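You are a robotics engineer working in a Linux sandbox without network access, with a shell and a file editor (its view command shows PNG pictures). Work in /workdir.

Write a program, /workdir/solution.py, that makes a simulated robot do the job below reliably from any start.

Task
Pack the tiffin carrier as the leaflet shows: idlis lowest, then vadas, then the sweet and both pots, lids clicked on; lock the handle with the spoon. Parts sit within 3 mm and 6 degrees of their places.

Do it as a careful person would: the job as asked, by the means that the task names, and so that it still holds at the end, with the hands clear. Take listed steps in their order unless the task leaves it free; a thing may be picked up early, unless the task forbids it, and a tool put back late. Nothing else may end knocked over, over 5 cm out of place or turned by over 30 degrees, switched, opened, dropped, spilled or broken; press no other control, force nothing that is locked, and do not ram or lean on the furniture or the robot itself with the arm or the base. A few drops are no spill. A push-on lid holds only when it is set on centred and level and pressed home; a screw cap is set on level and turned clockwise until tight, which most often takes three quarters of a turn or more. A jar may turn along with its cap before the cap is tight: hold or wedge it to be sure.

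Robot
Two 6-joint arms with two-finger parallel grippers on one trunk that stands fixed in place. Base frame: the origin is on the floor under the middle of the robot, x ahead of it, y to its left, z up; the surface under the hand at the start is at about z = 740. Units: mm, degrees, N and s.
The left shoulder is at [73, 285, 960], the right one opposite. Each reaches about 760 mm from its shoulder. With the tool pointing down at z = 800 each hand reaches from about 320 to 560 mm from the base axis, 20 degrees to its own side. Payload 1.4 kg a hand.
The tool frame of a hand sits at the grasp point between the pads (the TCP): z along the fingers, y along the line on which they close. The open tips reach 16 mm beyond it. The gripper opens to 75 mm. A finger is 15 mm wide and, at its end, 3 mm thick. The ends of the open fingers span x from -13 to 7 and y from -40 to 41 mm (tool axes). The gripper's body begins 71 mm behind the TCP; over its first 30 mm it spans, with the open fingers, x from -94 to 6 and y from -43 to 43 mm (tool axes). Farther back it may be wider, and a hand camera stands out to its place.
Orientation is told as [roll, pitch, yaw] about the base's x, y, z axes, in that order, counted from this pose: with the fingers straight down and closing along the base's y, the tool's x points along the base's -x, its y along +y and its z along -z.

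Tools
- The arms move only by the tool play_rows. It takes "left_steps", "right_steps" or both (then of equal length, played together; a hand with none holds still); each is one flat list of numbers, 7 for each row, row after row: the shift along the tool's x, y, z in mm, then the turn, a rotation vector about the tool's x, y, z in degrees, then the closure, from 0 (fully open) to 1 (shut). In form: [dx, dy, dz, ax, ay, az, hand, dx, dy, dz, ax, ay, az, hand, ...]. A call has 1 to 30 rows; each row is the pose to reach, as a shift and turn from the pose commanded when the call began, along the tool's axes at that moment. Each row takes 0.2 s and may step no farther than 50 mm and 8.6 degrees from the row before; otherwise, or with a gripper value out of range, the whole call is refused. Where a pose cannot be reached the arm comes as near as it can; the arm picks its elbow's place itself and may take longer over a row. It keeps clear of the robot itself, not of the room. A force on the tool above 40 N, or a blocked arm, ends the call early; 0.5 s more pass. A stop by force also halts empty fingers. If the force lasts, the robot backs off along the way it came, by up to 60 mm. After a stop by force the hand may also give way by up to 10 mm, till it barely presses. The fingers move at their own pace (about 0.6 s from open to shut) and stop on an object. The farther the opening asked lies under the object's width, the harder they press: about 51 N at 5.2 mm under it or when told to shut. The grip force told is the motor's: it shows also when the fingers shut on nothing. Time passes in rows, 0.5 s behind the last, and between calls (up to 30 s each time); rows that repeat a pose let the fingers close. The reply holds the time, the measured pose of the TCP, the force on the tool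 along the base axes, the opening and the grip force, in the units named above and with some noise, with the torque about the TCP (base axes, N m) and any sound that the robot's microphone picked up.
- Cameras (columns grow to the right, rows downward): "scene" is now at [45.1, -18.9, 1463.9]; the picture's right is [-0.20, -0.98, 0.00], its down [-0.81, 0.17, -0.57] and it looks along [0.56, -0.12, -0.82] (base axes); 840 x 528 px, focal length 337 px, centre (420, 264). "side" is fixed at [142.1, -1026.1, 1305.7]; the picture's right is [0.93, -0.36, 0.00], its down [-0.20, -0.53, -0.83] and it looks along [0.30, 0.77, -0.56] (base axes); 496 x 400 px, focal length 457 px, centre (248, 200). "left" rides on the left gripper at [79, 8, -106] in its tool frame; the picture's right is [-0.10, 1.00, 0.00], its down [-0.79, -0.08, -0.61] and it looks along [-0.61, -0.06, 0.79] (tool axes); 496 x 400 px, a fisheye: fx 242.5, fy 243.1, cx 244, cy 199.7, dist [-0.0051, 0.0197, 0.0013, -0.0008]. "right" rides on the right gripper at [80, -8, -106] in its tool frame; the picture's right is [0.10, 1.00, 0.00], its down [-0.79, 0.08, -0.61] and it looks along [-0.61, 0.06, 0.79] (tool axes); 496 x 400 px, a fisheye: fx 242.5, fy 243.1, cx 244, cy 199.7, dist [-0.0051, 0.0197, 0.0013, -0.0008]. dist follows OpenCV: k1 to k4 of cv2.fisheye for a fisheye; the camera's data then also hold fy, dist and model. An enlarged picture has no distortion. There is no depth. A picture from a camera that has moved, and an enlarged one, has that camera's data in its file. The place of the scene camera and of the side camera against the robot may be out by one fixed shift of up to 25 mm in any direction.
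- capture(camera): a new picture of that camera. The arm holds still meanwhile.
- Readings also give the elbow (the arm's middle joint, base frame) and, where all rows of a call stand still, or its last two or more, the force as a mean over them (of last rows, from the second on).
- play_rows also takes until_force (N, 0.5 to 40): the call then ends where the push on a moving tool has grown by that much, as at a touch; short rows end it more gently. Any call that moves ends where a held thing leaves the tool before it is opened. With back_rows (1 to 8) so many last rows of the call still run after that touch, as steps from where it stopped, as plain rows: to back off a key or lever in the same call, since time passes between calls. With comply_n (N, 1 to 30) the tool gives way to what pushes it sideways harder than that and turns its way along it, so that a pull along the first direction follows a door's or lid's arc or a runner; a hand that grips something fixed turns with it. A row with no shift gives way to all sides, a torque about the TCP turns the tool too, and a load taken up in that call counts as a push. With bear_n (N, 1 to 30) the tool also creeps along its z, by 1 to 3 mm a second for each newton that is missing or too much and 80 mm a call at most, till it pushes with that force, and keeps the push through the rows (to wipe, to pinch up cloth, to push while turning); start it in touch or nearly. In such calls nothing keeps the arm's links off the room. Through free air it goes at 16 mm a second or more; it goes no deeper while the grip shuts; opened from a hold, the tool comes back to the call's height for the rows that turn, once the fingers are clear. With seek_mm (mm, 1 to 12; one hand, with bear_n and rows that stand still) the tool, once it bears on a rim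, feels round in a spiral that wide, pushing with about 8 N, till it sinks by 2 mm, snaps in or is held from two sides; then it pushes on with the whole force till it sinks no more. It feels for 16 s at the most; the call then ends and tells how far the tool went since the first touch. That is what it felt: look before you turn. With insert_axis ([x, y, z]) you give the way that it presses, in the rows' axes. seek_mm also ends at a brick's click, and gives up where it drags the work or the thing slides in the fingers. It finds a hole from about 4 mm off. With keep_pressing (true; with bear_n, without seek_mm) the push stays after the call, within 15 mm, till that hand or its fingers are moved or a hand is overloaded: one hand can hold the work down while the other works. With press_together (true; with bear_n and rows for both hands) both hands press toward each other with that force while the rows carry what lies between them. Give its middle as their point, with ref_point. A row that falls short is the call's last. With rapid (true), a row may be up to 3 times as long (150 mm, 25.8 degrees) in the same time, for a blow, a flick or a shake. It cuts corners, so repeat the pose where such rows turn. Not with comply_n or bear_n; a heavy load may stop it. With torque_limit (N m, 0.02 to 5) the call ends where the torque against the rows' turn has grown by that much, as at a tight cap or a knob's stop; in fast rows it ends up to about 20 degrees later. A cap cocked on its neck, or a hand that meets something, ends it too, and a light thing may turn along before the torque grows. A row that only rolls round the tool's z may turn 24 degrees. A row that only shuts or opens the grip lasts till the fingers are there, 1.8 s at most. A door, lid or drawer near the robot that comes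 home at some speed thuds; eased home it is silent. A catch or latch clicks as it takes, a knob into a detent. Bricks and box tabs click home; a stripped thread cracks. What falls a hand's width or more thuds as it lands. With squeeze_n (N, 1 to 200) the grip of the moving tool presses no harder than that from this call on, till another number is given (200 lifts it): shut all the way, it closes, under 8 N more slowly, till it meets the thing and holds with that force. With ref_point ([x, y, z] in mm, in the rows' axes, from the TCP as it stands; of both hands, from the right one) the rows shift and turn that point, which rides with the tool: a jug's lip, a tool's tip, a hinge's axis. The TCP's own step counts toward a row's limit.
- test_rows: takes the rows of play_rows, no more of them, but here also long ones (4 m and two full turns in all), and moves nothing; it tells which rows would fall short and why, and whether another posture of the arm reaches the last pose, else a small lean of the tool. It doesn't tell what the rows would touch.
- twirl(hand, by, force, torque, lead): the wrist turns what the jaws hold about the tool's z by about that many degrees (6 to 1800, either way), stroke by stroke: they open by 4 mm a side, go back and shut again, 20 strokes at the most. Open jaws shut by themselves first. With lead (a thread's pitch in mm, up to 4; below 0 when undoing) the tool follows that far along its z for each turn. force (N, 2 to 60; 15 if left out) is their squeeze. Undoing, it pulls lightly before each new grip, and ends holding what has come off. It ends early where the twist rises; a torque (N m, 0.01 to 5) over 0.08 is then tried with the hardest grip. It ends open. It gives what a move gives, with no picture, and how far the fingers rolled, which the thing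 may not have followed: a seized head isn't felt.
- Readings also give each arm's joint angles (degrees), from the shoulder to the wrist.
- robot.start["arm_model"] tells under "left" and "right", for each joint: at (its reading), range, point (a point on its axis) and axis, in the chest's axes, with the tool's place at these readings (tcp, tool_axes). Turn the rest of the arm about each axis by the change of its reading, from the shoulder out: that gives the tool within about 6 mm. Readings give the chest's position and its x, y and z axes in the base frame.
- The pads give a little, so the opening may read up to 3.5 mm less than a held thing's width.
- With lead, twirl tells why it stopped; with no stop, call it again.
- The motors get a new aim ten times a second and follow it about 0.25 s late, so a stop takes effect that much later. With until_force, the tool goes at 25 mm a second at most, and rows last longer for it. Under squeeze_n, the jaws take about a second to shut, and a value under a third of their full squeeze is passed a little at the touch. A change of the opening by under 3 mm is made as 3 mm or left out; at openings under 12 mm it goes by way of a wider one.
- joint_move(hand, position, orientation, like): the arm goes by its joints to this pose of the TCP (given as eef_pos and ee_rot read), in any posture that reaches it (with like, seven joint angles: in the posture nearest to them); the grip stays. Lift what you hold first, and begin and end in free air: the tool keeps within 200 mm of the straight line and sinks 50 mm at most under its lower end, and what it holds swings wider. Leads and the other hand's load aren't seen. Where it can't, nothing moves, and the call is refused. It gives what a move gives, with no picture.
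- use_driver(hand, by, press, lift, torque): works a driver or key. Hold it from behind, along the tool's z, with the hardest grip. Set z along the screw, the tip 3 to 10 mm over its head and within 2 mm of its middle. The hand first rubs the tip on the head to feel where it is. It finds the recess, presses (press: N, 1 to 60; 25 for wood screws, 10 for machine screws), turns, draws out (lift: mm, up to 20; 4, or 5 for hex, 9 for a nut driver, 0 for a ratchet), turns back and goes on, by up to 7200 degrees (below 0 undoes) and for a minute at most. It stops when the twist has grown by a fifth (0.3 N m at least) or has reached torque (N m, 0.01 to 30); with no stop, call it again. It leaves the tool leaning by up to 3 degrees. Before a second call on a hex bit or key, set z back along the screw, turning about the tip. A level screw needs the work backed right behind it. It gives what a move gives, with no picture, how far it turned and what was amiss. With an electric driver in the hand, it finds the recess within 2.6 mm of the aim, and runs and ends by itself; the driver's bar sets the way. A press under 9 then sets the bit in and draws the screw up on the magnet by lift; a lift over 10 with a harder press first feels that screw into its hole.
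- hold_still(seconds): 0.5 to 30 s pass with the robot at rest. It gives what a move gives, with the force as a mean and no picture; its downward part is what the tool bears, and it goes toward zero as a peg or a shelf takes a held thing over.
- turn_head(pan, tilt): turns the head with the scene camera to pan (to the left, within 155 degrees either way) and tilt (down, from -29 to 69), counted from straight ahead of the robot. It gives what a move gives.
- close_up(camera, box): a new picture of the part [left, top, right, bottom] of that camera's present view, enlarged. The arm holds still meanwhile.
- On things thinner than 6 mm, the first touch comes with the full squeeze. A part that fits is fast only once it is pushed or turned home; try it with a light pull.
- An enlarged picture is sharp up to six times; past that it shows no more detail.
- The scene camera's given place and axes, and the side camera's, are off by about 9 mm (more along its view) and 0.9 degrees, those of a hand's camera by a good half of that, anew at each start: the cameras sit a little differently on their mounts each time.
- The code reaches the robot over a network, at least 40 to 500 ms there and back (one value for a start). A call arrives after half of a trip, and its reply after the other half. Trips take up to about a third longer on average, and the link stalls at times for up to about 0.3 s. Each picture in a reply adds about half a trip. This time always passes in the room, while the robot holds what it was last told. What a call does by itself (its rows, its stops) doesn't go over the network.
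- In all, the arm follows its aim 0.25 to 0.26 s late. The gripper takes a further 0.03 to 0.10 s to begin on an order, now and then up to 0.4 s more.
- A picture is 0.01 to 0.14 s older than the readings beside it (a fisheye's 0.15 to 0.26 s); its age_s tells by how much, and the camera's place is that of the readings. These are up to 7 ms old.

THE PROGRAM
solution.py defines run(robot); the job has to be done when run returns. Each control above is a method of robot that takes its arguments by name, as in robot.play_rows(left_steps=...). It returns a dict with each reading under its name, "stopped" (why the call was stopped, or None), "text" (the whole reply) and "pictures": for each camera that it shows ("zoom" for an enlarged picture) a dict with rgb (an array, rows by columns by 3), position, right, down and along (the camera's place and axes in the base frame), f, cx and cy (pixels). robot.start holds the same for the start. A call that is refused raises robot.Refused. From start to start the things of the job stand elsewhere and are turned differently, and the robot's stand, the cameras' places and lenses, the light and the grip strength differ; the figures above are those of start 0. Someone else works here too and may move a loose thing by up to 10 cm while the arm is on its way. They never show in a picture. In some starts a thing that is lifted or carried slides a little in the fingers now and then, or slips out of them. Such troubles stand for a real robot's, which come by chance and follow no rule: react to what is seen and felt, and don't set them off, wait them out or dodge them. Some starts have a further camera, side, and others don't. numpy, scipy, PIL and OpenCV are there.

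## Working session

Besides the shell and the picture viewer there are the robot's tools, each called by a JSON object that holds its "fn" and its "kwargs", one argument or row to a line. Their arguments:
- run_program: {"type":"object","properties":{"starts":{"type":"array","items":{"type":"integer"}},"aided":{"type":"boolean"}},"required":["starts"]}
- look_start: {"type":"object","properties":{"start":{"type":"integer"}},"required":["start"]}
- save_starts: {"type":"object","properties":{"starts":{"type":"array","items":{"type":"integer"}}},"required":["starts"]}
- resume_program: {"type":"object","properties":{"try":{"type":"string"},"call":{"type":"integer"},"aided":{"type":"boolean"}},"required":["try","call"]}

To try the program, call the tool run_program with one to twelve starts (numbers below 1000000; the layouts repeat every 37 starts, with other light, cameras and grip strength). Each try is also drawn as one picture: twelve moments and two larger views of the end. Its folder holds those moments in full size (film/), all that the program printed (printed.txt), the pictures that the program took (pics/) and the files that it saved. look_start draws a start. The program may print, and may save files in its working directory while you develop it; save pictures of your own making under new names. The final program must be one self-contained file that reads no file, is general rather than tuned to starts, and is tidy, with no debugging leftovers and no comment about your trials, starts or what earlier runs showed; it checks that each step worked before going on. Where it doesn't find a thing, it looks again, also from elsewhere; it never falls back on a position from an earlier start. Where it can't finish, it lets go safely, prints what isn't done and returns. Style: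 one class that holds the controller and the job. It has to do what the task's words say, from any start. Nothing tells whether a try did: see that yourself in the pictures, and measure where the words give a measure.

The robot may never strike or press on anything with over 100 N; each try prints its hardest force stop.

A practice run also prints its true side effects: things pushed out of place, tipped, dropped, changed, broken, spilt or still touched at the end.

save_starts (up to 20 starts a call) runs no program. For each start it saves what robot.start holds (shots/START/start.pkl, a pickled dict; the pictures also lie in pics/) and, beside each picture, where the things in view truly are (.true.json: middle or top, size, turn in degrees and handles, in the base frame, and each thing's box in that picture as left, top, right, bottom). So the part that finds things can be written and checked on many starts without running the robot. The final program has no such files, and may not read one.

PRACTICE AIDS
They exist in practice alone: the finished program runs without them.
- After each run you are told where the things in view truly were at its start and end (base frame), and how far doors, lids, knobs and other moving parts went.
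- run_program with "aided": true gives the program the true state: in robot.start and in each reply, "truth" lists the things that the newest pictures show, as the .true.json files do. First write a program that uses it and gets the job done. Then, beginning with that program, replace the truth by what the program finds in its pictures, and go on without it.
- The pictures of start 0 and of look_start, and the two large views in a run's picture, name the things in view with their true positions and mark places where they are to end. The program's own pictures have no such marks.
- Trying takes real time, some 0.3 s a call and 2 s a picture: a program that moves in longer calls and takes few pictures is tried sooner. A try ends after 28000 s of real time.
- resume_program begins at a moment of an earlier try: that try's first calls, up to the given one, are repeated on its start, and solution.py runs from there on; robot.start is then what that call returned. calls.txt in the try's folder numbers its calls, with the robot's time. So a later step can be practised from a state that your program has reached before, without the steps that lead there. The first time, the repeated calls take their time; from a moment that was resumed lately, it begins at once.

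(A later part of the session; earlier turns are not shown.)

```bash
cd /workdir; cat dev/debug.py; cat dev/go.py; cat dev/edit.py; cat src/f_world.py; cat /tmp/fp.py; cat dev/lg
```

```text
exec(open('/workdir/dev/core.py').read())
import traceback, builtins
_log=[None]
def print(*a,**k):
    if _log[0] is None: builtins.print(*a,**k)
    else: k.pop('file',None); k['flush']=True; builtins.print(*a,file=_log[0],**k)
_TI=Trouble.__init__
def _ti(s,*a):
    _TI(s,*a)
    if _log[0] is not None: print('   TROUBLE',a[0],'@','/'.join(f.name for f in traceback.extract_stack()[-7:-1]))
Trouble.__init__=_ti
_match=match; LAST=[None,0]
def match(*a,**k):
    LAST[0]=_match(*a,**k); LAST[1]+=1; return LAST[0]
class Counter:
    """counts calls, keeps the newest truth"""
    def __init__(s,robot,n=0): s.r=robot; s.n=n; s.start=robot.start; s.Refused=robot.Refused; s.truth=robot.start.get('truth'); s.t=0; s.pics=0
    def __getattr__(s,name):
        f=getattr(s.r,name)
        def g(**k):
            s.n+=1
            r=f(**k)
            if r.get('truth'): s.truth=r['truth']
            s.t=r.get('time',s.t)
            if r.get('stopped'): print(f'   #{s.n} STOPPED {name}:',r['stopped'])
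            for line in r.get('text','').split('\n'):
                if any(w in line.lower() for w in ('sound','click','snap','thud','heard','left the','slip','slid')): print(f'   #{s.n} TEXT',line[:300])
            return r
        return g
def fmt(a,p=1): return '['+' '.join(f'{x:.{p}f}' for x in np.ravel(a))+']'
class Debug(TiffinPacker):
    def name(s,b):
        if b.kind is None: return 'fingers'
        return b.kind+str([t for t in s.things if t.kind==b.kind].index(b))
    def picture(s,camera,*a,**k):
        lens=super().picture(camera,*a,**k); lens['n']=s.robot.n; lens['over']=np.clip(lens['rgb'].astype(float),0,255).astype(np.uint8).copy(); return lens
    def measure(s,camera,lens,body,shape,screens,*a,**k):
        LAST[0]=None; sp=np.sqrt(np.diag(s.world.spread(body,s.cameras[camera])))
        Tc=inverse(s.cameras[camera].pose)@body.pose; pr=s.world.spread(body,s.cameras[camera]); LAST[1]=0
        r=super().measure(camera,lens,body,shape,screens,*a,**k); f=r or LAST[0]
        if f is not None and body.kind:
            os.makedirs('dbg',exist_ok=True); fn=f"dbg/{lens['n']}.pkl"
            with open(fn,'ab') as fh:
                if fh.tell()==0: pickle.dump({**{k:v for k,v in lens.items() if k not in('rgb','image','over')},'png':cv2.imencode('.png',lens['rgb'])[1]},fh)
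                pickle.dump(dict(kind=body.kind,T=Tc,prior=pr,screens=np.float32(screens),after=inverse(s.cameras[camera].pose)@body.pose,ok=r is not None,camera=camera),fh)
        if f is not None:
            print(f"      ~{lens['n']} {camera[0]} {s.name(body)} {'ok' if r else 'REJ'}{LAST[1]} sc {f.score:.2f} sh {f.line.share:.2f} su {f.surprise:.0f} ch {fmt(f.change)} pr {fmt(sp[:3])}")
            if 'over' in lens:
                draw(lens['over'],f,r is not None); os.makedirs('dbg',exist_ok=True)
                Image.fromarray(lens['over']).save(f"dbg/{lens['n']}.jpg",quality=90)
        return r
    def note(s,*a):
        print(f'   #{s.robot.n} NOTE',*[fmt(x,2) if isinstance(x,np.ndarray) else (f'{x:.2f}' if isinstance(x,float) else x) for x in a],flush=True)
    def send(s,hand,aims,options,alarms=0):
        n=s.robot.n; r=super().send(hand,aims,options,alarms)
        with open('moves.pkl','ab') as f: pickle.dump(dict(n=s.robot.n,calls=s.robot.n-n,hand=hand,aims=np.array([joints_for(shifted(a,-SHOULDER[hand])) for a in aims]),read=s.arms[hand].read.copy(),cmd=joints_for(shifted(s.command[hand],-SHOULDER[hand])),ok=r and not alarms,options=options,load=s.held[hand] and s.held[hand].kind,F=s.reply[hand+'_wrist_force'],joints=s.reply.get(hand+'_joint angles'),t=s.robot.t),f)
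        return r
    def reach(s,hand,T,*a,**k):
        n=s.robot.n; m0=s.miss(hand,T); r=super().reach(hand,T,*a,**k)
        if s.robot.n>n: print(f'      #{s.robot.n} reach {hand} {m0:.1f}>{r:.1f} in {s.robot.n-n} off {fmt((T-s.arms[hand].pose)[:3,3])} lead {fmt(s.lead[hand])} F {fmt(s.reply[hand+"_wrist_force"])}')
        return r
    def set_gap(s,hand,gap,**o):
        super().set_gap(hand,gap,**o); print(f"      #{s.robot.n} gap {hand} {gap:.0f} {o} -> {s.arms[hand].gap} F {s.reply[hand+'_finger_force']}")
    def take(s,thing,way):
        P=to_polar(way.grip); print(f"  #{s.robot.n} TAKE {s.name(thing)} {way.hand} tilt {P[4]:.0f} side {P[5]:.0f} room {way.take_room:.0f}/{way.put_room:.0f} at {fmt(thing.position,0)}",flush=True)
        r=super().take(thing,way); print(f"  #{s.robot.n} taken {r}"+(f" in hand off {fmt(to_vector(inverse(inverse(way.grip))@thing.local))}" if r else ''),flush=True); return r
    def travel(s,hand,goal,**k):
        n=s.robot.n; super().travel(hand,goal,**k); print(f"      #{s.robot.n} travel {hand} to {fmt(to_polar(shifted(goal,-SHOULDER[hand])),0)} miss {s.miss(hand,goal):.1f}")
    def report(s,rel=True):
        T=s.robot.truth or []
        f=[t for t in T if t['name']=='tiffin frame']
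        for t in s.things:
            c=[x for x in T if KIND.get(x['name'])==t.kind]
            mid=moved(t.pose,[0,0,t.shape.height/2]); d=''
            if c:
                x=min(c,key=lambda x:np.linalg.norm(np.array(x['centre'])-mid)); e=mid-np.array(x['centre'])
                if np.linalg.norm(e)<60: d=fmt(e)+(f" yaw {wrap(heading(t.pose[:,0])-x['yaw'],min(t.shape.period,180)):.1f}" if t.shape.period else '')
            print('     ',s.name(t),fmt(t.position),f'{heading(t.pose[:,0]):.0f}',d)
        for h in HANDS: print('     ',h,'offsets',fmt(s.arms[h].errors[:6]),'shoulder',fmt(to_vector(s.arms[h].parent.local)-np.r_[SHOULDER[h],0,0,0]),'cam',fmt(to_vector(inverse(s.mounts[h])@s.cameras[h].local)))
    def in_frame(s):
        T=s.robot.truth or []; f=[t for t in T if t['name']=='tiffin frame']
        if not f: return
        yaw=heading(s.frame.pose[:,0]); yaw+=wrap(f[0]['yaw']-yaw,180)
        F=inverse(pose(np.r_[f[0]['centre'][:2],TABLE],yaw=yaw))
        print('   TRUE in frame:',' '.join(f"{KIND.get(t['name'],t['name'])}{fmt(moved(F,t['centre']))}y{wrap(t['yaw']-yaw,180):.0f}t{t['tilt']:.0f}" for t in T if np.linalg.norm(moved(F,t['centre'])[:2])<70))
    def recover(s):
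        s.nrec=getattr(s,'nrec',0)+1; print(f'  #{s.robot.n} RECOVER {s.nrec}'); pickle.dump((s.robot.n,-1,s),open(f'ckrec{s.nrec}.pkl','wb')); s.in_frame(); super().recover()
    def __getstate__(s):
        return {k:v for k,v in s.__dict__.items() if k not in ('robot','fields')}
def _body_state(s): return {k:v for k,v in s.__dict__.items() if k!='shape'}
def _body_set(s,d): s.__dict__.update(d); s.shape=SHAPES.get(s.kind)
Body.__getstate__=_body_state; Body.__setstate__=_body_set
import types
_mod=types.ModuleType('tiffin_dev'); sys.modules['tiffin_dev']=_mod
for _c in (Body,Arm,Estimate,PlanView,Debug): _c.__module__='tiffin_dev'; setattr(_mod,_c.__name__,_c)
def load(path,robot=None):
    n,k,J=pickle.load(open(path,'rb')); J.fields=DistanceField(FINGER,1.5),DistanceField(PALM+CAMERA_ARM,3.0)
    for a in ('frame_place','current','fallen','confirmed'): J.__dict__.setdefault(a,None)
    for a in ('bare_lead','grips'): J.__dict__.setdefault(a,{})
    J.__dict__.setdefault('snapped',False); J.__dict__.setdefault('adrift',set()); J.__dict__.setdefault('reserved',[]); J.__dict__.setdefault('disregarded',J.__dict__.get('buried'))
    if robot is not None: J.robot=Counter(robot,n)
    return k,J
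def debug_run(robot,resume=None,until=99,extra=None,tries=5,nofood=(),foodonly=(),nopots=()):
    Debug.TRIES=tries; me=int(os.getcwd().split('start')[-1].split('_')[0])
    if me in foodonly: until=11
    _log[0]=open('log.txt','w')
    first,J=(0,Debug(Counter(robot))) if resume is None else load('/workdir/runs/'+resume,robot)
    t0=time.time()
    try:
        for k,(name,step) in enumerate(J.steps()):
            if k<first or (me in nofood and k in (4,5,6,8,9,10)) or (me in nopots and k in (4,5,6,8,9,10,12,13,14,15,16)): continue
            pickle.dump((J.robot.n,k,J),open(f'ck{k}.pkl','wb'))
            if k>=until: break
            print(f'STEP {k} {name} call {J.robot.n} t {J.robot.t:.0f} real {time.time()-t0:.0f} cpu {time.process_time():.0f}',flush=True)
            if not J.attempt(name,step): raise RuntimeError('gave up at '+name)
            if k<2: J.report()
            else: J.in_frame()
        print(f'END call {J.robot.n} t {J.robot.t:.0f} real {time.time()-t0:.0f}')
        if extra: extra(J)
    except Exception as e:
        print(traceback.format_exc()); builtins.print('FAILED',repr(e)); pickle.dump((J.robot.n,-1,J),open('ckfail.pkl','wb'))
# usage: go.py [RUN K] [until=N] [extra=code file]
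import sys,pickle,glob
a=[x for x in sys.argv[1:] if '=' not in x]; kw=dict(x.split('=') for x in sys.argv[1:] if '=' in x)
res=None
if a:
    d=sorted(glob.glob(f'/workdir/runs/{a[0]}*'))[0].split('/')[-1]; res=f'{d}/ck{a[1]}.pkl'
    import re
    for l in open(f'/workdir/runs/{d}/log.txt'):
        m=re.match(r'(STEP %s .*call|END call) (\d+)'%a[1],l)
        if m: print('resume',d,'call',m.group(2)); break
ex=open('/workdir/dev/'+kw['extra']).read() if 'extra' in kw else 'extra=None'
open('/workdir/solution.py','w').write(f"exec(open('/workdir/dev/debug.py').read())\n{ex}\ndef run(robot): debug_run(robot,{res!r},{kw.get('until',99)},extra,{kw.get('tries',5)},[{kw.get('nofood','')}],[{kw.get('foodonly','')}],[{kw.get('nopots','')}])\n")
def sub(p,a,b,end=None):
    p='/workdir/src/'+[f for f in __import__('os').listdir('/workdir/src') if f.startswith(p)][0]; s=open(p).read()
    assert s.count(a)==1,(p,a,s.count(a))
    if end is None: s=s.replace(a,b)
    else:
        i=s.index(a); j=s.index(end,i+1) if end else len(s); s=s[:i]+b+s[j:]
    open(p,'w').write(s)


# ---------------------------------------------------------------- what is known, and how well

class Body:
    """Something with a pose that is known against its parent (None: the robot's base)."""
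    size = 6

    def __init__(self, local, parent=None, kind=None):
        self.local, self.parent, self.kind, self.shape = local, parent, kind, SHAPES.get(kind)
        self.slots = None

    @property
    def pose(self):
        return self.local if self.parent is None else self.parent.pose @ self.local

    @property
    def position(self):
        return self.pose[:3, 3]

    def motions(self):
        return twists(self.pose)

    def correct(self, change):
        self.local = trued(self.local @ from_vector(change))


class Arm(Body):
    """A tool whose joints are off their readings by a lasting and a passing error each."""
    size = 12
    OFFSET = np.array([1.0, 2.2, 2.4, 2.7, 1.5, 2.0])
    PLAY = np.array([0.15, 0.15, 0.12, 0.2, 0.2, 0.15])
    PLAY_RANGE, PLAY_STROKE = 150.0, 30.0

    def __init__(self, shoulder):
        super().__init__(np.eye(4), shoulder)
        self.errors, self.read, self.gap = np.zeros(12), np.zeros(6), FULL_GAP

    @property
    def offsets(self):
        return self.errors[:6] + self.errors[6:]

    def motions(self):
        _, points, axes = arm_chain(self.read + self.offsets)
        return twists(self.parent.pose) @ np.tile(np.c_[np.cross(points, axes) * DEG, axes].T, 2)

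    def correct(self, change=0.0):
        self.errors += change
        self.local = arm_chain(self.read + self.offsets)[0]


class Estimate:
    """One Kalman filter over the arms' errors, the cameras' mounts and the poses of all things."""

    def __init__(self):
        self.bodies, self.covariance = [], np.zeros((0, 0))

    def add(self, body, sigmas):
        body.slots = slice(len(self.covariance), len(self.covariance) + body.size)
        self.covariance = np.pad(self.covariance, (0, body.size))
        self.bodies.append(body)
        self.loosen(body, sigmas)
        return body

    def loosen(self, body, sigmas):
        self.covariance[body.slots, body.slots] += np.diag(np.square(sigmas, dtype=float))

    def jacobian(self, body, against):
        """How the state moves a body against another one, in the first body's axes."""
        J = np.zeros((6, len(self.covariance)))
        for link, sign in ((body, 1), (against, -1)):
            while link is not None:
                J[:, link.slots] += sign * link.motions()
                link = link.parent
        return twists(inverse(body.pose)) @ J

    def spread(self, body, against):
        J = self.jacobian(body, against)
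        return J @ self.covariance @ J.T + 1e-6 * np.eye(6)

    def update(self, body, against, change, information):
        """Takes in that the body's pose against the other is best changed so, by this much evidence."""
        link, spread = self.covariance @ self.jacobian(body, against).T, self.spread(body, against)
        step = link @ np.linalg.solve(spread, change)
        self.covariance -= link @ np.linalg.solve(np.eye(6) + information @ spread, information) @ link.T
        self.covariance = (self.covariance + self.covariance.T) / 2
        for each in self.bodies:
            each.correct(step[each.slots])

    def constrain(self, body, against, local, sigmas):
        """Takes in that the body has about this pose against the other."""
        information, spread = np.diag(1 / np.square(sigmas, dtype=float)), self.spread(body, against)
        miss = to_vector(inverse(body.pose) @ (local if against is None else against.pose @ local))
        self.update(body, against, np.linalg.solve(np.eye(6) + spread @ information, spread @ information @ miss),
                    information)

    def transform(self, slots, rows):
        self.covariance[slots] = rows @ self.covariance
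        self.covariance[:, slots] = self.covariance @ rows.T

    def put(self, body, local, sigmas, parent=None):
        """Forgets what was known of the body and starts anew from this pose."""
        self.covariance[body.slots] = self.covariance[:, body.slots] = 0
        body.local, body.parent = local, parent
        self.loosen(body, sigmas)

    def rename(self, body, symmetry):
        """Counts a symmetric body's pose from other axes."""
        self.transform(body.slots, twists(inverse(symmetry)) @ np.eye(len(self.covariance))[body.slots])
        body.local = body.local @ symmetry

    def attach(self, body, parent):
        """From now on the body moves with this parent."""
        self.transform(body.slots, self.jacobian(body, parent))
        body.local, body.parent = body.pose if parent is None else inverse(parent.pose) @ body.pose, parent

    def move_arm(self, arm, read):
        """New joint readings: the farther the joints went, the more their passing errors change."""
        keep = np.exp(-np.abs(read - arm.read).sum() / arm.PLAY_RANGE - np.abs(read - arm.read) / arm.PLAY_STROKE)
        keep = np.r_[np.ones(6), keep]
        self.transform(arm.slots, np.eye(len(self.covariance))[arm.slots] * keep[:, None])
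        self.loosen(arm, np.r_[np.zeros(6), arm.PLAY] * np.sqrt(1 - keep ** 2))
        arm.read, arm.errors = read, arm.errors * keep
        arm.correct()
exec(open('/workdir/dev/debug.py').read())
k,J=load('runs/028_start4/ck2.pkl'); self=J
duties = [("left", grip(BACK + [0, 0, height], (2, 13), 90, 30)) for height in (20, 130)]
duties += [("right", grip(np.array([20, -53, 262]), (-8, -7), 200, 30))]
duties += [("right", grip(FRONT_RIGHT + [0, 0, 160], (0, 10), 150, 12))]
duties += [("right", grip(np.array([x, 0, SPOON_SEAT]), (4, 14), 180, 38)) for x in (75, 230)]
spaces, edge = self.spaces(), self.view.space([])
print([(J.name(t),fmt(t.position[:2],0)) for t in J.things])
out=[]
for x, y, yaw in product(range(330, 541, 10), range(-220, 161, 10), (-24,-12, 0, 12, 24, 34,45)):
    spot = self.frame_place = pose((x, y, TABLE), yaw=heading([x, y] - SHOULDER["left"][:2]) - 90 + yaw)
    m=[joint_margin(self.joints(hand, spot @ T)) for hand, T in duties]
    if min(m)<-12 or x<480: continue
    gaps = self.in_way(spaces)
    fixed={J.name(t):round(g) for t,g in gaps.items() if g<12 and (not t.shape.grips or t.kind in('idli','vada'))}
    out.append((min(list(fixed.values())+[6])+min(min(m),5),x,y,yaw,fmt(m,0),fixed,[J.name(t) for t,g in gaps.items() if g<12 and J.name(t) not in fixed],round(edge(spot[:3,3])[0]),round(self.clearance("right", spot @ duties[-1][1], 14, np.zeros((0, 3))))))
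for o in sorted(out,key=lambda o:-o[0])[:14]: print(o[1:])
#!/bin/sh
# compact log: dev/lg RUNDIRPREFIX [from-step] [to-step]
for d in /workdir/runs/$1*; do echo "== $(basename $d)"; awk -v s="${2:-0}" -v e="${3:-99}" '/^STEP/{on=($2>=s && $2<=e)} on' $d/log.txt | grep -v -E '^      (~|#)|^      [a-z]+[0-9]? |^  File|^    [a-z ~^]|^Traceback|^$|TEXT stopped in|^the [a-z ]*.*: |^RuntimeError' | sed -E 's/ @ .*attempt\// @/; s/STOPPED play_rows: stopped in row ([0-9]+) \([a-z ]*\): (.{18}).*/STOP r\1 \2/; s/ frame\[-?0.0 -?0.0 93.0\]y-?0t0//; s/^ +//; s/NOTE //; s/in hand off //' | cut -c1-${W:-200}; done
```

```bash
cd /workdir; cp -r src /tmp/src_c11; cat dev/x_shut.py | head -60; grep -n "OVERRUN\|SHAKE\|LEAD_LIMIT\|FORK\|FINGERTIP" src/a_geometry.py src/b_shapes.py; ls runs | tr '\n' ' '; ls runs/028_start1; ls dev; cat dev/core.py
```

```text
def extra(J):
    me=int(os.getcwd().split('start')[-1].split('_')[0])
    J.calibrate('left')
    R=J.robot
    def rows(gaps,dy=0,dz=0,**o):
        J.closure['left']=float(np.clip(1-gaps[-1]/75,0,1))
        r=R.play_rows(left_steps=[v for g in gaps for v in (0,dy,dz,0,0,0,float(np.clip(1-g/75,0,1)))],**o); J.take_in(r)
        if r['stopped']: J.command['left']=J.reading('left')
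        else: J.command['left']=J.command['left']@pose((0,dy,dz))
        return f"{r['left_finger_gap']:.1f}/{r['left_finger_force']:.1f}{'!' if r['stopped'] else ''}"
    S={'1':lambda:rows([0,0],squeeze_n=1),
       '2':lambda:rows([0,0],squeeze_n=2),
       '3':lambda:rows([0,0],squeeze_n=3.2),
       'P':lambda:rows([45,45],squeeze_n=1.5)}
    todo=list({0:'12P3',1:'P321',2:'21P3',3:'3P12'}[me%4])
    def shut_on(hand,thing):
        k=todo.pop(0); out=[]; t0=R.t
        for i in range(13):
            o=S[k](); g=75*(1-J.closure['left'])
            if i%3==0: o+='>'+rows([g]*6)
            out.append(o)
            rows([[52,57,64][i%3]],squeeze_n=200)
            if i%2: rows([[52,57,64][i%3]],dy=[1.5,-3,3,-3,3,-1.5][i//2])
        builtins.print(k,thing.kind,' '.join(out),f'{R.t-t0:.0f}s'); print('EXP',k,thing.kind,' '.join(out))
        return False
    J.shut_on=shut_on
    for t in sorted(J.loose('idli','vada'),key=lambda t:(t.kind,-t.position[1])):
        if not todo: break
        ways=J.ways_to_take(t,J.all_ways([g for g in t.shape.grips if abs(to_polar(g)[5])<1],['left']))
        if ways and max(w.take_room for w in ways)>6:
            J.grasp(t,max(ways,key=lambda w:min(w.take_room,14)-0.03*abs(lean(w.grip)-150)))
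src/a_geometry.py:105:OVERRUN = np.array([3, 3, 6, 3, 3, 3])  # how far a correction may go beyond that range
src/a_geometry.py:106:LEAD_LIMIT = np.array([5, 5, 8, 2, 2, 2])
src/a_geometry.py:107:SHAKE = np.outer([1, -0.8, 0.6, -0.45, 0.3, -0.15, 0], [0.4, 1.2, -0.8, 0.5, -0.5, 0.5])
src/b_shapes.py:140:FORK_GAP = 13.0  # the opening at which both fingertips push a cake
src/b_shapes.py:141:FORK = np.array([(skin_of(FINGER[0], 1.2) + [0, FORK_GAP / 2, 0]) * side for side in (1, MIRROR)])
src/b_shapes.py:142:FINGERTIP = (3.5, 15)  # x and z of the point with which shut fingers press
002_start0 003_start0 004_start0 004_start37 005_start3 006_start3 007_start0 008_start1 008_start2 008_start4 008_start6 009_start1 009_start2 009_start4 009_start6 010_start0 011_start0 012_start0 013_start0 013_start10 013_start11 013_start13 013_start16 013_start17 013_start18 013_start3 013_start5 013_start7 013_start8 013_start9 014_start0 015_start0 016_start0 017_start0 017_start10 017_start13 017_start5 018_start0 018_start10 018_start13 019_start0 019_start10 020_start0 021_start0 022_start0 022_start10 022_start11 022_start13 022_start16 022_start7 023_start0 023_start10 023_start11 023_start7 024_start0 024_start10 024_start11 024_start7 025_start0 025_start10 025_start11 025_start7 026_start0 026_start10 026_start11 026_start7 027_start1 027_start12 027_start18 027_start9 028_start1 028_start2 028_start4 028_start6 029_start0 029_start1 029_start3 029_start6 030_start4 030_start5 031_start0 031_start3 031_start5 031_start6 calls.txt
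ck0.pkl
ck1.pkl
ck10.pkl
ck11.pkl
ck12.pkl
ck13.pkl
ck14.pkl
ck15.pkl
ck16.pkl
ck17.pkl
ck18.pkl
ck19.pkl
ck2.pkl
ck20.pkl
ck21.pkl
ck3.pkl
ck4.pkl
ck5.pkl
ck6.pkl
ck7.pkl
ck8.pkl
ck9.pkl
ckrec1.pkl
dbg
film
film.png
log.txt
moves.pkl
pics
printed.txt
solution.py
__pycache__
batch.py
cal0.py
core.py
core0.py
debug.py
dim.json
dim2.json
dumps.py
edit.py
exp009.py
fitfinger.py
fr1.py
fr2.py
fr3.py
fr4.py
fr5.py
fr6.py
fric.py
go.py
kin.py
kinfit.py
kinfit2.py
layout0.pkl
layout10.pkl
layout11.pkl
layout13.pkl
layout16.pkl
layout17.pkl
layout18.pkl
layout3.pkl
layout5.pkl
layout7.pkl
layout8.pkl
layout9.pkl
leaf.py
leaflet.png
lg
mock.py
old_push.txt
ortho0.py
outl.py
over.py
plan.py
plot.py
poses.pkl
replay.py
see.py
shapes0.py
show.py
solids0.py
study.py
study2.py
study3.py
study4.py
study5.py
t_direct.py
t_direct2.py
t_fail.py
t_fric.py
t_fric2.py
t_grip.py
t_lad.py
t_match.py
t_plan.py
t_pot.py
t_push.py
t_reach.py
t_rec.py
t_spoon.py
t_tin.py
t_touch.py
t_trav.py
x1.py
x2.py
x3.py
x_drag.py
x_shut.py
import os; os.environ["OPENBLAS_NUM_THREADS"]="1"
import pickle, json, glob, time, sys
_src=''.join(open(f).read() for f in sorted(glob.glob('/workdir/src/*.py'))); _f=f'/tmp/all_{hash(_src)%1000 if 0 else 0}.py'; open(_f,'w').write(_src); exec(compile(_src,_f,'exec'))
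np.set_printoptions(precision=2,suppress=True,linewidth=200)
from PIL import Image, ImageDraw
def grid(ims,out='/tmp/m.png',cols=4,scale=1.,labels=None):
    ims=[Image.fromarray(np.clip(i,0,255).astype(np.uint8)) for i in ims]
    if scale!=1: ims=[i.resize((int(i.width*scale),int(i.height*scale)),Image.LANCZOS) for i in ims]
    w=max(i.width for i in ims); h=max(i.height for i in ims); rows=(len(ims)+cols-1)//cols
    M=Image.new('RGB',(w*min(cols,len(ims)),h*rows))
    for k,i in enumerate(ims):
        if labels is not None: ImageDraw.Draw(i).text((3,3),str(labels[k]),fill=(255,255,0))
        M.paste(i,((k%cols)*w,(k//cols)*h))
    M.save(out)
def draw(im,fit,ok=True):
    for u,s in zip(fit.line.pixels,fit.support):
        x,y=int(u[0]),int(u[1]); im[y,x]=im[y-1,x]=((0,255,0) if ok else (255,255,0)) if s>.4 else (255,0,255)
KIND={'tiffin frame':'frame','tiffin tin':'tin','idli':'idli','vada':'vada','chutney pot':'pot','laddoo sweet':'laddoo','tiffin lid':'lid','carrying handle':'handle','tiffin spoon':'spoon'}
def survey_data():
    out={}
    for d in glob.glob('/workdir/runs/013_start*')+glob.glob('/workdir/runs/009_start*'):
        L=pickle.load(open(d+'/log.pkl','rb')); P=[e for e in L if e['kind']=='pic' and e['h']=='scene']
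        out[int(d.split('start')[1])]=([e['pic'] for e in P],P[0]['truth'] or L[0]['r']['truth'])
    return dict(sorted(out.items()))
```

```bash
cd /workdir; cat src/d_match.py | sed -n 60,160p; cat dev/mock.py
```

```text
    motion = np.concatenate([slopes, np.cross(rows[:, None, :3], slopes) * DEG], 2)
    return SimpleNamespace(points=rows[:, :3], pixels=pixels, normals=normals, tangents=tangents,
                           tones=rows[:, 9:12], off_tone=shape.off_tone, motion=motion, share=len(rows) / count,
                           jacobian=np.einsum("ni,nij->nj", normals, motion),
                           scale=lens["f"] / np.linalg.norm(points, axis=1).mean() if len(rows) else 1.0)


def contrasts(fall, line, pick=slice(None)):
    """How much the colour falls off (fall is (n, m, 3)) as expected and in any way, each with its worth."""
    tones = line.tones[pick]
    return ((np.einsum("nmc,nc->nm", fall, tones), 1.0),
            (0.5 * np.linalg.norm(fall, axis=2), np.where(tones.any(1), line.off_tone, 1.0)[:, None]))


def edge_candidates(image, line, reach, keep=4):
    """For each outline point the best edges along its normal: their offsets and strengths."""
    offsets = np.arange(-reach - 2, reach + 3.0)
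    rays = line.pixels[:, None] + offsets[None, :, None] * line.normals[:, None]
    profile = sum(sample(image, rays + k * line.tangents[:, None]) for k in (-1.5, 0, 1.5)) / 3
    strength, fine = 0, 0
    for g, worth in contrasts(-np.gradient(profile, axis=1), line):
        before, here, after = g[:, 1:-3], g[:, 2:-2], g[:, 3:-1]
        peak = worth * ((here >= before) & (here > after) & (here > 0.8)) * here ** 2 / (here ** 2 + 12.0)
        shift = 0.5 * (after - before) / np.maximum(2 * here - before - after, 1e-6)
        strength, fine = np.maximum(peak, strength), np.where(peak > strength, offsets[2:-2] + shift, fine)
    best = np.argsort(-strength * (1.5 - np.abs(fine) / (reach + 1)), axis=1)[:, :keep]
    return np.take_along_axis(fine, best, 1), np.take_along_axis(strength, best, 1)


def likely_shifts(image, line, spread, keep):
    """Shifts of the whole outline in the picture, within three sigmas, where it fits best."""
    reach = 3 * np.sqrt(np.linalg.eigvalsh(spread)[-1])
    step = max(1.5, reach / 16)
    steps = np.arange(-np.ceil(reach / step), np.ceil(reach / step) + 1) * step
    shifts = np.stack(np.meshgrid(steps, steps), 2).reshape(-1, 2)
    smooth = cv2.GaussianBlur(image, (0, 0), 0.4 * step)
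    pick = slice(None, None, max(1, len(line.pixels) // 90))
    at, across = line.pixels[pick, None] + shifts, 0.6 * step * line.normals[pick, None]
    fall = sample(smooth, at - across) - sample(smooth, at + across)
    score = np.max([worth * g / (np.abs(g) + 12) for g, worth in contrasts(fall, line, pick)], axis=0).mean(0)
    score -= 0.006 * np.einsum("ni,ij,nj->n", shifts, np.linalg.inv(spread), shifts)
    grid = score.reshape(len(steps), -1)
    peaks = np.flatnonzero(grid == ndimage.maximum_filter(grid, 3))
    peaks = peaks[np.argsort(-score[peaks])][:keep]
    return shifts[peaks], step


def refine(lens, shape, T, prior, solids, change, width, count):
    """Fits a small change of the pose T to the edges, from a first guess that is good to width pixels.

    A seventh unknown lets the whole outline grow a little, as glare and shade make it do.
    """
    stiffness = np.linalg.inv(np.pad(prior, (0, 1)) + np.diag([0] * 6 + [shape.growth ** 2]))
    change = np.r_[change, 0]
    for stage in range(3):
        line = outline_in_view(lens, shape, T @ from_vector(change), solids, count)
        if len(line.pixels) < 12:
            return None
        finest = max(0.7, 0.22 * line.scale)
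        width = max(width, finest)
        offsets, strengths = edge_candidates(lens["image"], line, int(2.5 * width + 3))
        noise = (0.4 + 0.16 * line.scale) ** 2 * max(1, len(offsets) / 16)
        start, J = change * ([1] * 6 + [0]), np.c_[line.jacobian, np.full(len(offsets), line.scale)]
        for sigma in np.geomspace(width, finest if stage == 2 else max(finest, width / 2.5), 7):
            misses = offsets - (J @ (change - start))[:, None]
            odds = strengths * np.exp(-0.5 * (misses / sigma) ** 2)
            shares = odds / (odds.sum(1, keepdims=True) + 0.15)
            H = (J.T * shares.sum(1)) @ J / noise
            change = change + np.linalg.solve(H + stiffness, J.T @ (shares * misses).sum(1) / noise - stiffness @ change)
        width = sigma
    support = (strengths * np.exp(-0.5 * (misses / (1.5 * finest)) ** 2)).max(1)
    return SimpleNamespace(change=change[:6], score=support.mean(), line=line, support=support,
                           information=H[:6, :6] - np.outer(H[6, :6], H[6, :6]) / (H[6, 6] + stiffness[6, 6]),
                           surprise=change @ stiffness @ change)


def glance(lens, shape, T):
    """How well a shape fits just as it is posed."""
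    line = outline_in_view(lens, shape, T, (), 220)
    if len(line.pixels) < 12:
        return 0.0
    offsets, strengths = edge_candidates(lens["image"], line, int(3 * line.scale) + 2)
    return (strengths * np.exp(-0.5 * (offsets / (0.5 + line.scale)) ** 2)).max(1).mean()


def match(lens, shape, T, prior, solids, count=220):
    """The best fit of a shape near the pose T (camera's axes), given that pose's covariance."""
    if len(solids):
        outline = moved(T, outline_points(shape, inverse(T)[:3, 3], 60)[:, :3])
        solids = solids[hides(solids - [0, 0, 0, 6], outline).any(1)]
    line = outline_in_view(lens, shape, T, solids, count)
    if len(line.pixels) < 12:
        return None
    motion = line.motion.mean(0)
    spread = motion @ prior @ motion.T + 0.5 * np.eye(2)
    gain = prior @ motion.T @ np.linalg.inv(spread)
    rest = np.einsum("ni,ij,nj->n", line.jacobian, prior - gain @ motion @ prior, line.jacobian)
    shifts, step = likely_shifts(lens["image"], line, spread, 3)
    width = min(np.sqrt(rest.mean() + 0.5 * step ** 2), 14)
    fits = [refine(lens, shape, T, prior, solids, gain @ shift, width, count) for shift in shifts]
    return max(filter(None, fits), key=lambda fit: fit.score - 0.006 * fit.surprise, default=None)
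# perfect robot, no pictures: tests the planning alone
exec(open('/workdir/dev/core.py').read())
import types
_mod=types.ModuleType('tiffin_dev'); sys.modules['tiffin_dev']=_mod
for _c in (Body,Arm,Estimate,PlanView): _c.__module__='tiffin_dev'; setattr(_mod,_c.__name__,_c)
Body.__getstate__=lambda s:{k:v for k,v in s.__dict__.items() if k!='shape'}
def _bs(s,d): s.__dict__.update(d); s.shape=SHAPES.get(s.kind)
Body.__setstate__=_bs
class Mock(TiffinPacker):
    def __init__(s,n,verbose):
        class R: start=pickle.load(open(f'/workdir/shots/{n}/start.pkl','rb'))
        super().__init__(R); s.n=n; s.reply=dict(s.reply); s.v=verbose; s.log=[]; s.rows=0
    def play(s,hand,path,**o):
        q=s.joints(hand,path[-1]); s.rows+=len(path)
        m=min(joint_margin(s.joints(hand,T)) for T in path)
        if m<0: s.log.append(f'LIMIT{m:.0f}')
        s.arms[hand].read=q; s.lead[hand]*=0; s.arms[hand].correct(); return True
    def set_gap(s,hand,gap,**o): s.arms[hand].gap=max(gap,s.w if 'squeeze_n' in o else 0); s.w=0
    def look(s,c,things,*a,**k): return things
    def look_at(s,*a,**k): return True
    def calibrate(s,h): pass
    def travel(s,hand,goal,**k):
        try: super().travel(hand,goal,**k)
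        except Trouble:
            pickle.dump((hand,goal,{k:v for k,v in s.__dict__.items() if k not in('robot','fields','set_gap')}),open(f'/tmp/trav{s.n}.pkl','wb')); raise
    def shut_on(s,hand,thing): s.arms[hand].gap=thing.shape.width; return True
    def press(s,cap):
        h=super().press(cap); s.snapped=True; return h
    def take(s,thing,way):
        sg=s.set_gap
        def f(hand,gap,**o): s.w=thing.shape.width; sg(hand,gap,**o)
        s.set_gap=f; P=to_polar(way.grip)
        s.log.append(f"{thing.kind}:{way.hand[0]}{P[4]:.0f}/{P[5]:.0f}({way.take_room:.0f},{way.put_room:.0f})")
        r=super().take(thing,way); del s.set_gap; return r
    def pull_nearer(s,t): s.log.append('PULL'); super().pull_nearer(t)
    def seat(s,h,p,d=0): return super().seat(h,p,0)
    def put_on_table(s,hand,place): s.log.append(f'>[{place[0,3]:.0f},{place[1,3]:.0f},{heading(place[:,0]):.0f}]'); super().put_on_table(hand,place)
    def note(s,*a):
        if a[0]=='pull': s.log.append(f'<{a[1]},{a[2][0]},{a[3]},off{a[4]:.0f},t{180-a[5]:.0f},r{a[6]:.1f}>')
        if a[0]=='touch': s.log.append(f't{a[1][0]}{a[2]:.1f}<{wrap(a[3][0]-heading(s.frame.pose[:,0])):.0f},{a[3][1]:.0f},{a[3][2]:.0f}>')
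    def find_all(s):
        L,top=pickle.load(open(f'/workdir/dev/layout{s.n}.pkl','rb'))
        s.view=PlanView.__new__(PlanView); s.view.top=top
        for k,T in L: s.things.append(s.world.add(Body(trued(T),kind=k),np.ones(6)*.1))
        s.frame=s.loose('frame')[0]
if __name__=='__main__':
    import traceback
    for n in map(int,sys.argv[1:]):
        J=Mock(n,True); t0=time.time(); J.w=0
        try:
            for nm,st in J.steps(): J.current=None; st()
        except Trouble as e: J.log.append('TROUBLE '+str(e)+' @'+'/'.join(f.name for f in traceback.extract_tb(e.__traceback__)[2:]))
        print(n,f'{time.time()-t0:.0f}s rows',J.rows,' '.join(J.log),flush=True)
```

```bash
cd /workdir; grep -h EXP runs/031_start*/log.txt | cut -c1-260; grep -h EXP runs/030_start*/log.txt | cut -c1-200 | head; diff <(sed -n 1,60p runs/031_start0/solution.py) /dev/null | sed -n 10,24p
```

```text
EXP 1 idli 46.8/1.8>46.8/1.4 46.2/2.3 45.8/3.2 45.6/3.6>45.6/5.0 45.4/4.3 45.2/4.4 45.8/3.0>45.8/2.3 46.2/1.9 45.2/4.6 45.8/3.0>45.8/3.0 45.6/3.6 45.4/4.3 46.0/2.6>46.0/2.8
EXP 2 idli 45.8/4.2>45.8/3.8 46.4/2.7 45.6/5.1 45.6/4.5>45.6/4.9 46.2/3.2 45.0/7.5 45.8/4.2>45.8/4.4 45.8/4.0 45.8/3.9 45.8/4.7>45.8/4.4 45.8/5.0 47.2/1.5 45.8/4.8>45.8/4.1
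EXP P idli 45.8/4.1>45.8/5.0 46.4/3.1 45.0/7.1! 45.8/3.9>45.8/4.4 45.8/4.7 47.2/1.0 45.8/4.0>45.8/4.1 45.8/5.2 47.2/1.4 46.6/1.9>46.6/3.0 46.2/2.9 44.0/42.4 45.6/0.1>45.6/0.0
EXP 3 idli 45.8/4.9>45.8/4.4 46.2/2.7 45.4/5.7 45.6/5.0>45.4/4.8 46.1/3.5 45.4/6.2 46.7/2.0>46.7/1.8 45.6/4.4 45.6/5.1 45.6/4.5>45.6/5.0 46.2/3.3 45.4/5.6 44.5/10.0>45.0/7.5
EXP P idli 45.4/3.8>45.4/4.0 46.1/3.0 45.1/5.7! 45.8/3.8>45.8/2.7 46.1/2.4 45.1/4.3! 46.4/1.8>46.4/2.0 45.9/2.5 45.6/3.5 45.4/4.5>45.4/3.9 46.6/1.2 46.7/0.6 46.2/2.4>46.2/2.5
EXP 1 idli 45.9/4.3>45.9/4.3 45.8/4.5 47.0/1.8 45.8/4.3>45.8/4.6 46.2/3.0 47.4/0.8 46.1/3.2>46.1/3.9 45.8/4.3 45.8/4.3 45.6/5.1>45.6/4.9 45.0/7.5 47.4/1.4 45.9/4.1>45.9/4.3
EXP 2 vada 46.4/2.4>46.4/3.0 46.7/2.5 47.0/1.5 45.8/4.4>45.8/3.8 45.8/4.8 46.9/1.1 46.4/3.0>46.4/3.4 46.7/2.0 47.0/1.0 45.8/4.0>45.8/4.1 46.2/2.9 45.3/5.2 45.9/3.6>45.9/3.5
EXP P idli 46.3/3.2>46.3/3.6 46.7/1.7 47.1/1.4 45.8/4.6>45.8/4.2 46.3/2.7 44.9/8.3! 46.1/3.1>46.1/3.2 46.5/3.0 45.6/5.1 45.5/5.4>45.5/4.7 45.5/5.0 46.8/1.7 45.6/4.7>45.6/4.3
EXP 3 idli 45.4/4.4>45.4/4.2 45.9/3.1 45.6/3.3 45.2/4.2>45.2/4.4 45.9/2.6 45.0/5.5 43.9/21.9>44.5/7.3 45.8/2.2 45.5/3.4 45.9/1.7>45.9/2.5 45.5/3.3 45.2/4.8 44.6/6.7>44.6/5.8
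EXP 2 idli 45.4/4.1>45.4/4.0 45.9/3.2 44.9/5.7 45.6/3.4>45.6/3.9 46.0/2.5 45.0/5.2 45.6/4.2>45.6/3.2 45.4/4.3 45.8/2.7 45.5/3.8>45.5/3.8 45.9/3.0 45.0/5.0 46.1/1.2>46.3/1.8
EXP 1 vada 46.0/3.9>46.0/4.3 45.8/4.7 45.8/5.1 45.8/5.1>45.8/5.4 46.1/3.4 47.5/1.2 46.0/3.7>46.0/4.2 46.5/2.9 44.9/7.5 46.0/3.0>46.0/3.5 46.4/2.6 45.5/5.3 46.1/2.9>46.1/3.0
EXP 2 idli 45.8/2.9>45.8/2.3 45.5/3.6 44.2/9.2 45.7/3.0>45.7/2.9 45.4/4.0 45.2/4.8 45.8/3.1>45.8/3.2 45.4/3.9 45.4/4.9 45.8/3.3>45.8/2.8 45.5/4.2 45.4/4.8 45.8/3.0>45.8/3.0
EXP 1 idli 46.2/2.5>46.2/2.0 45.8/3.4 46.9/1.5 45.6/4.2>45.6/3.9 45.4/4.7 45.4/4.6 45.8/3.6>45.8/3.7 45.6/4.3 46.8/1.2 46.2/2.6>46.2/2.7 45.8/3.0 46.9/1.0 45.7/4.5>45.7/3.7
EXP P idli 46.2/3.6>46.2/3.0 46.6/2.5 46.9/2.3 45.7/4.4>45.7/4.8 46.2/3.1 43.0/7.0! 45.1/0.0>45.1/0.0 45.1/0.1 44.2/0.0 45.1/0.0>45.1/0.1 45.1/0.0 44.2/0.2 45.1/0.1>45.1/0.0
EXP A idli 45.9/0.2! 45.9/0.1 45.9/0.1 45.9/0.0 45.9/0.0 45.9/0.1 45.9/0.0 probe 45.9/0.1
EXP B idli 46.5/3.0 45.3/5.6! 45.3/5.8! 44.6/9.3! 45.6/5.8! 45.3/5.9! 45.3/6.0! probe 46.5/2.6
EXP C idli 45.3/6.1 46.8/2.1 45.6/5.4 46.8/1.6 45.3/5.5 46.8/1.2 45.6/5.5 probe 45.3/5.5!
EXP D idli 46.3/3.1 45.0/6.8! 46.4/2.9 45.1/0.0! 45.1/0.1 46.1/0.0 45.1/0.1 probe 46.1/0.0
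EXP E idli 45.8/3.1 45.4/4.4 44.1/19.9 45.8/3.1 46.0/1.8 44.5/6.6 45.2/4.3 probe 46.4/1.1
EXP F idli 44.5/10.3! 45.5/5.3 46.1/3.4! 45.9/4.7 45.8/4.3 45.6/4.6 46.1/3.0 probe 46.5/2.1
<         if r['stopped']: J.command['left']=J.reading('left')
<         else: J.command['left']=J.command['left']@pose((0,dy,dz))
<         return f"{r['left_finger_gap']:.1f}/{r['left_finger_force']:.1f}{'!' if r['stopped'] else ''}"
<     S={'1':lambda:rows([0,0],squeeze_n=1),
<        '2':lambda:rows([0,0],squeeze_n=2),
<        '3':lambda:rows([0,0],squeeze_n=3.2),
<        'P':lambda:rows([45,45],squeeze_n=1.5)}
<     todo=list({0:'12P3',1:'P321',2:'21P3',3:'3P12'}[me%4])
<     def shut_on(hand,thing):
<         k=todo.pop(0); out=[]; t0=R.t
<         for i in range(13):
<             o=S[k](); g=75*(1-J.closure['left'])
<             if i%3==0: o+='>'+rows([g]*6)
<             out.append(o)
<             rows([[52,57,64][i%3]],squeeze_n=200)
```

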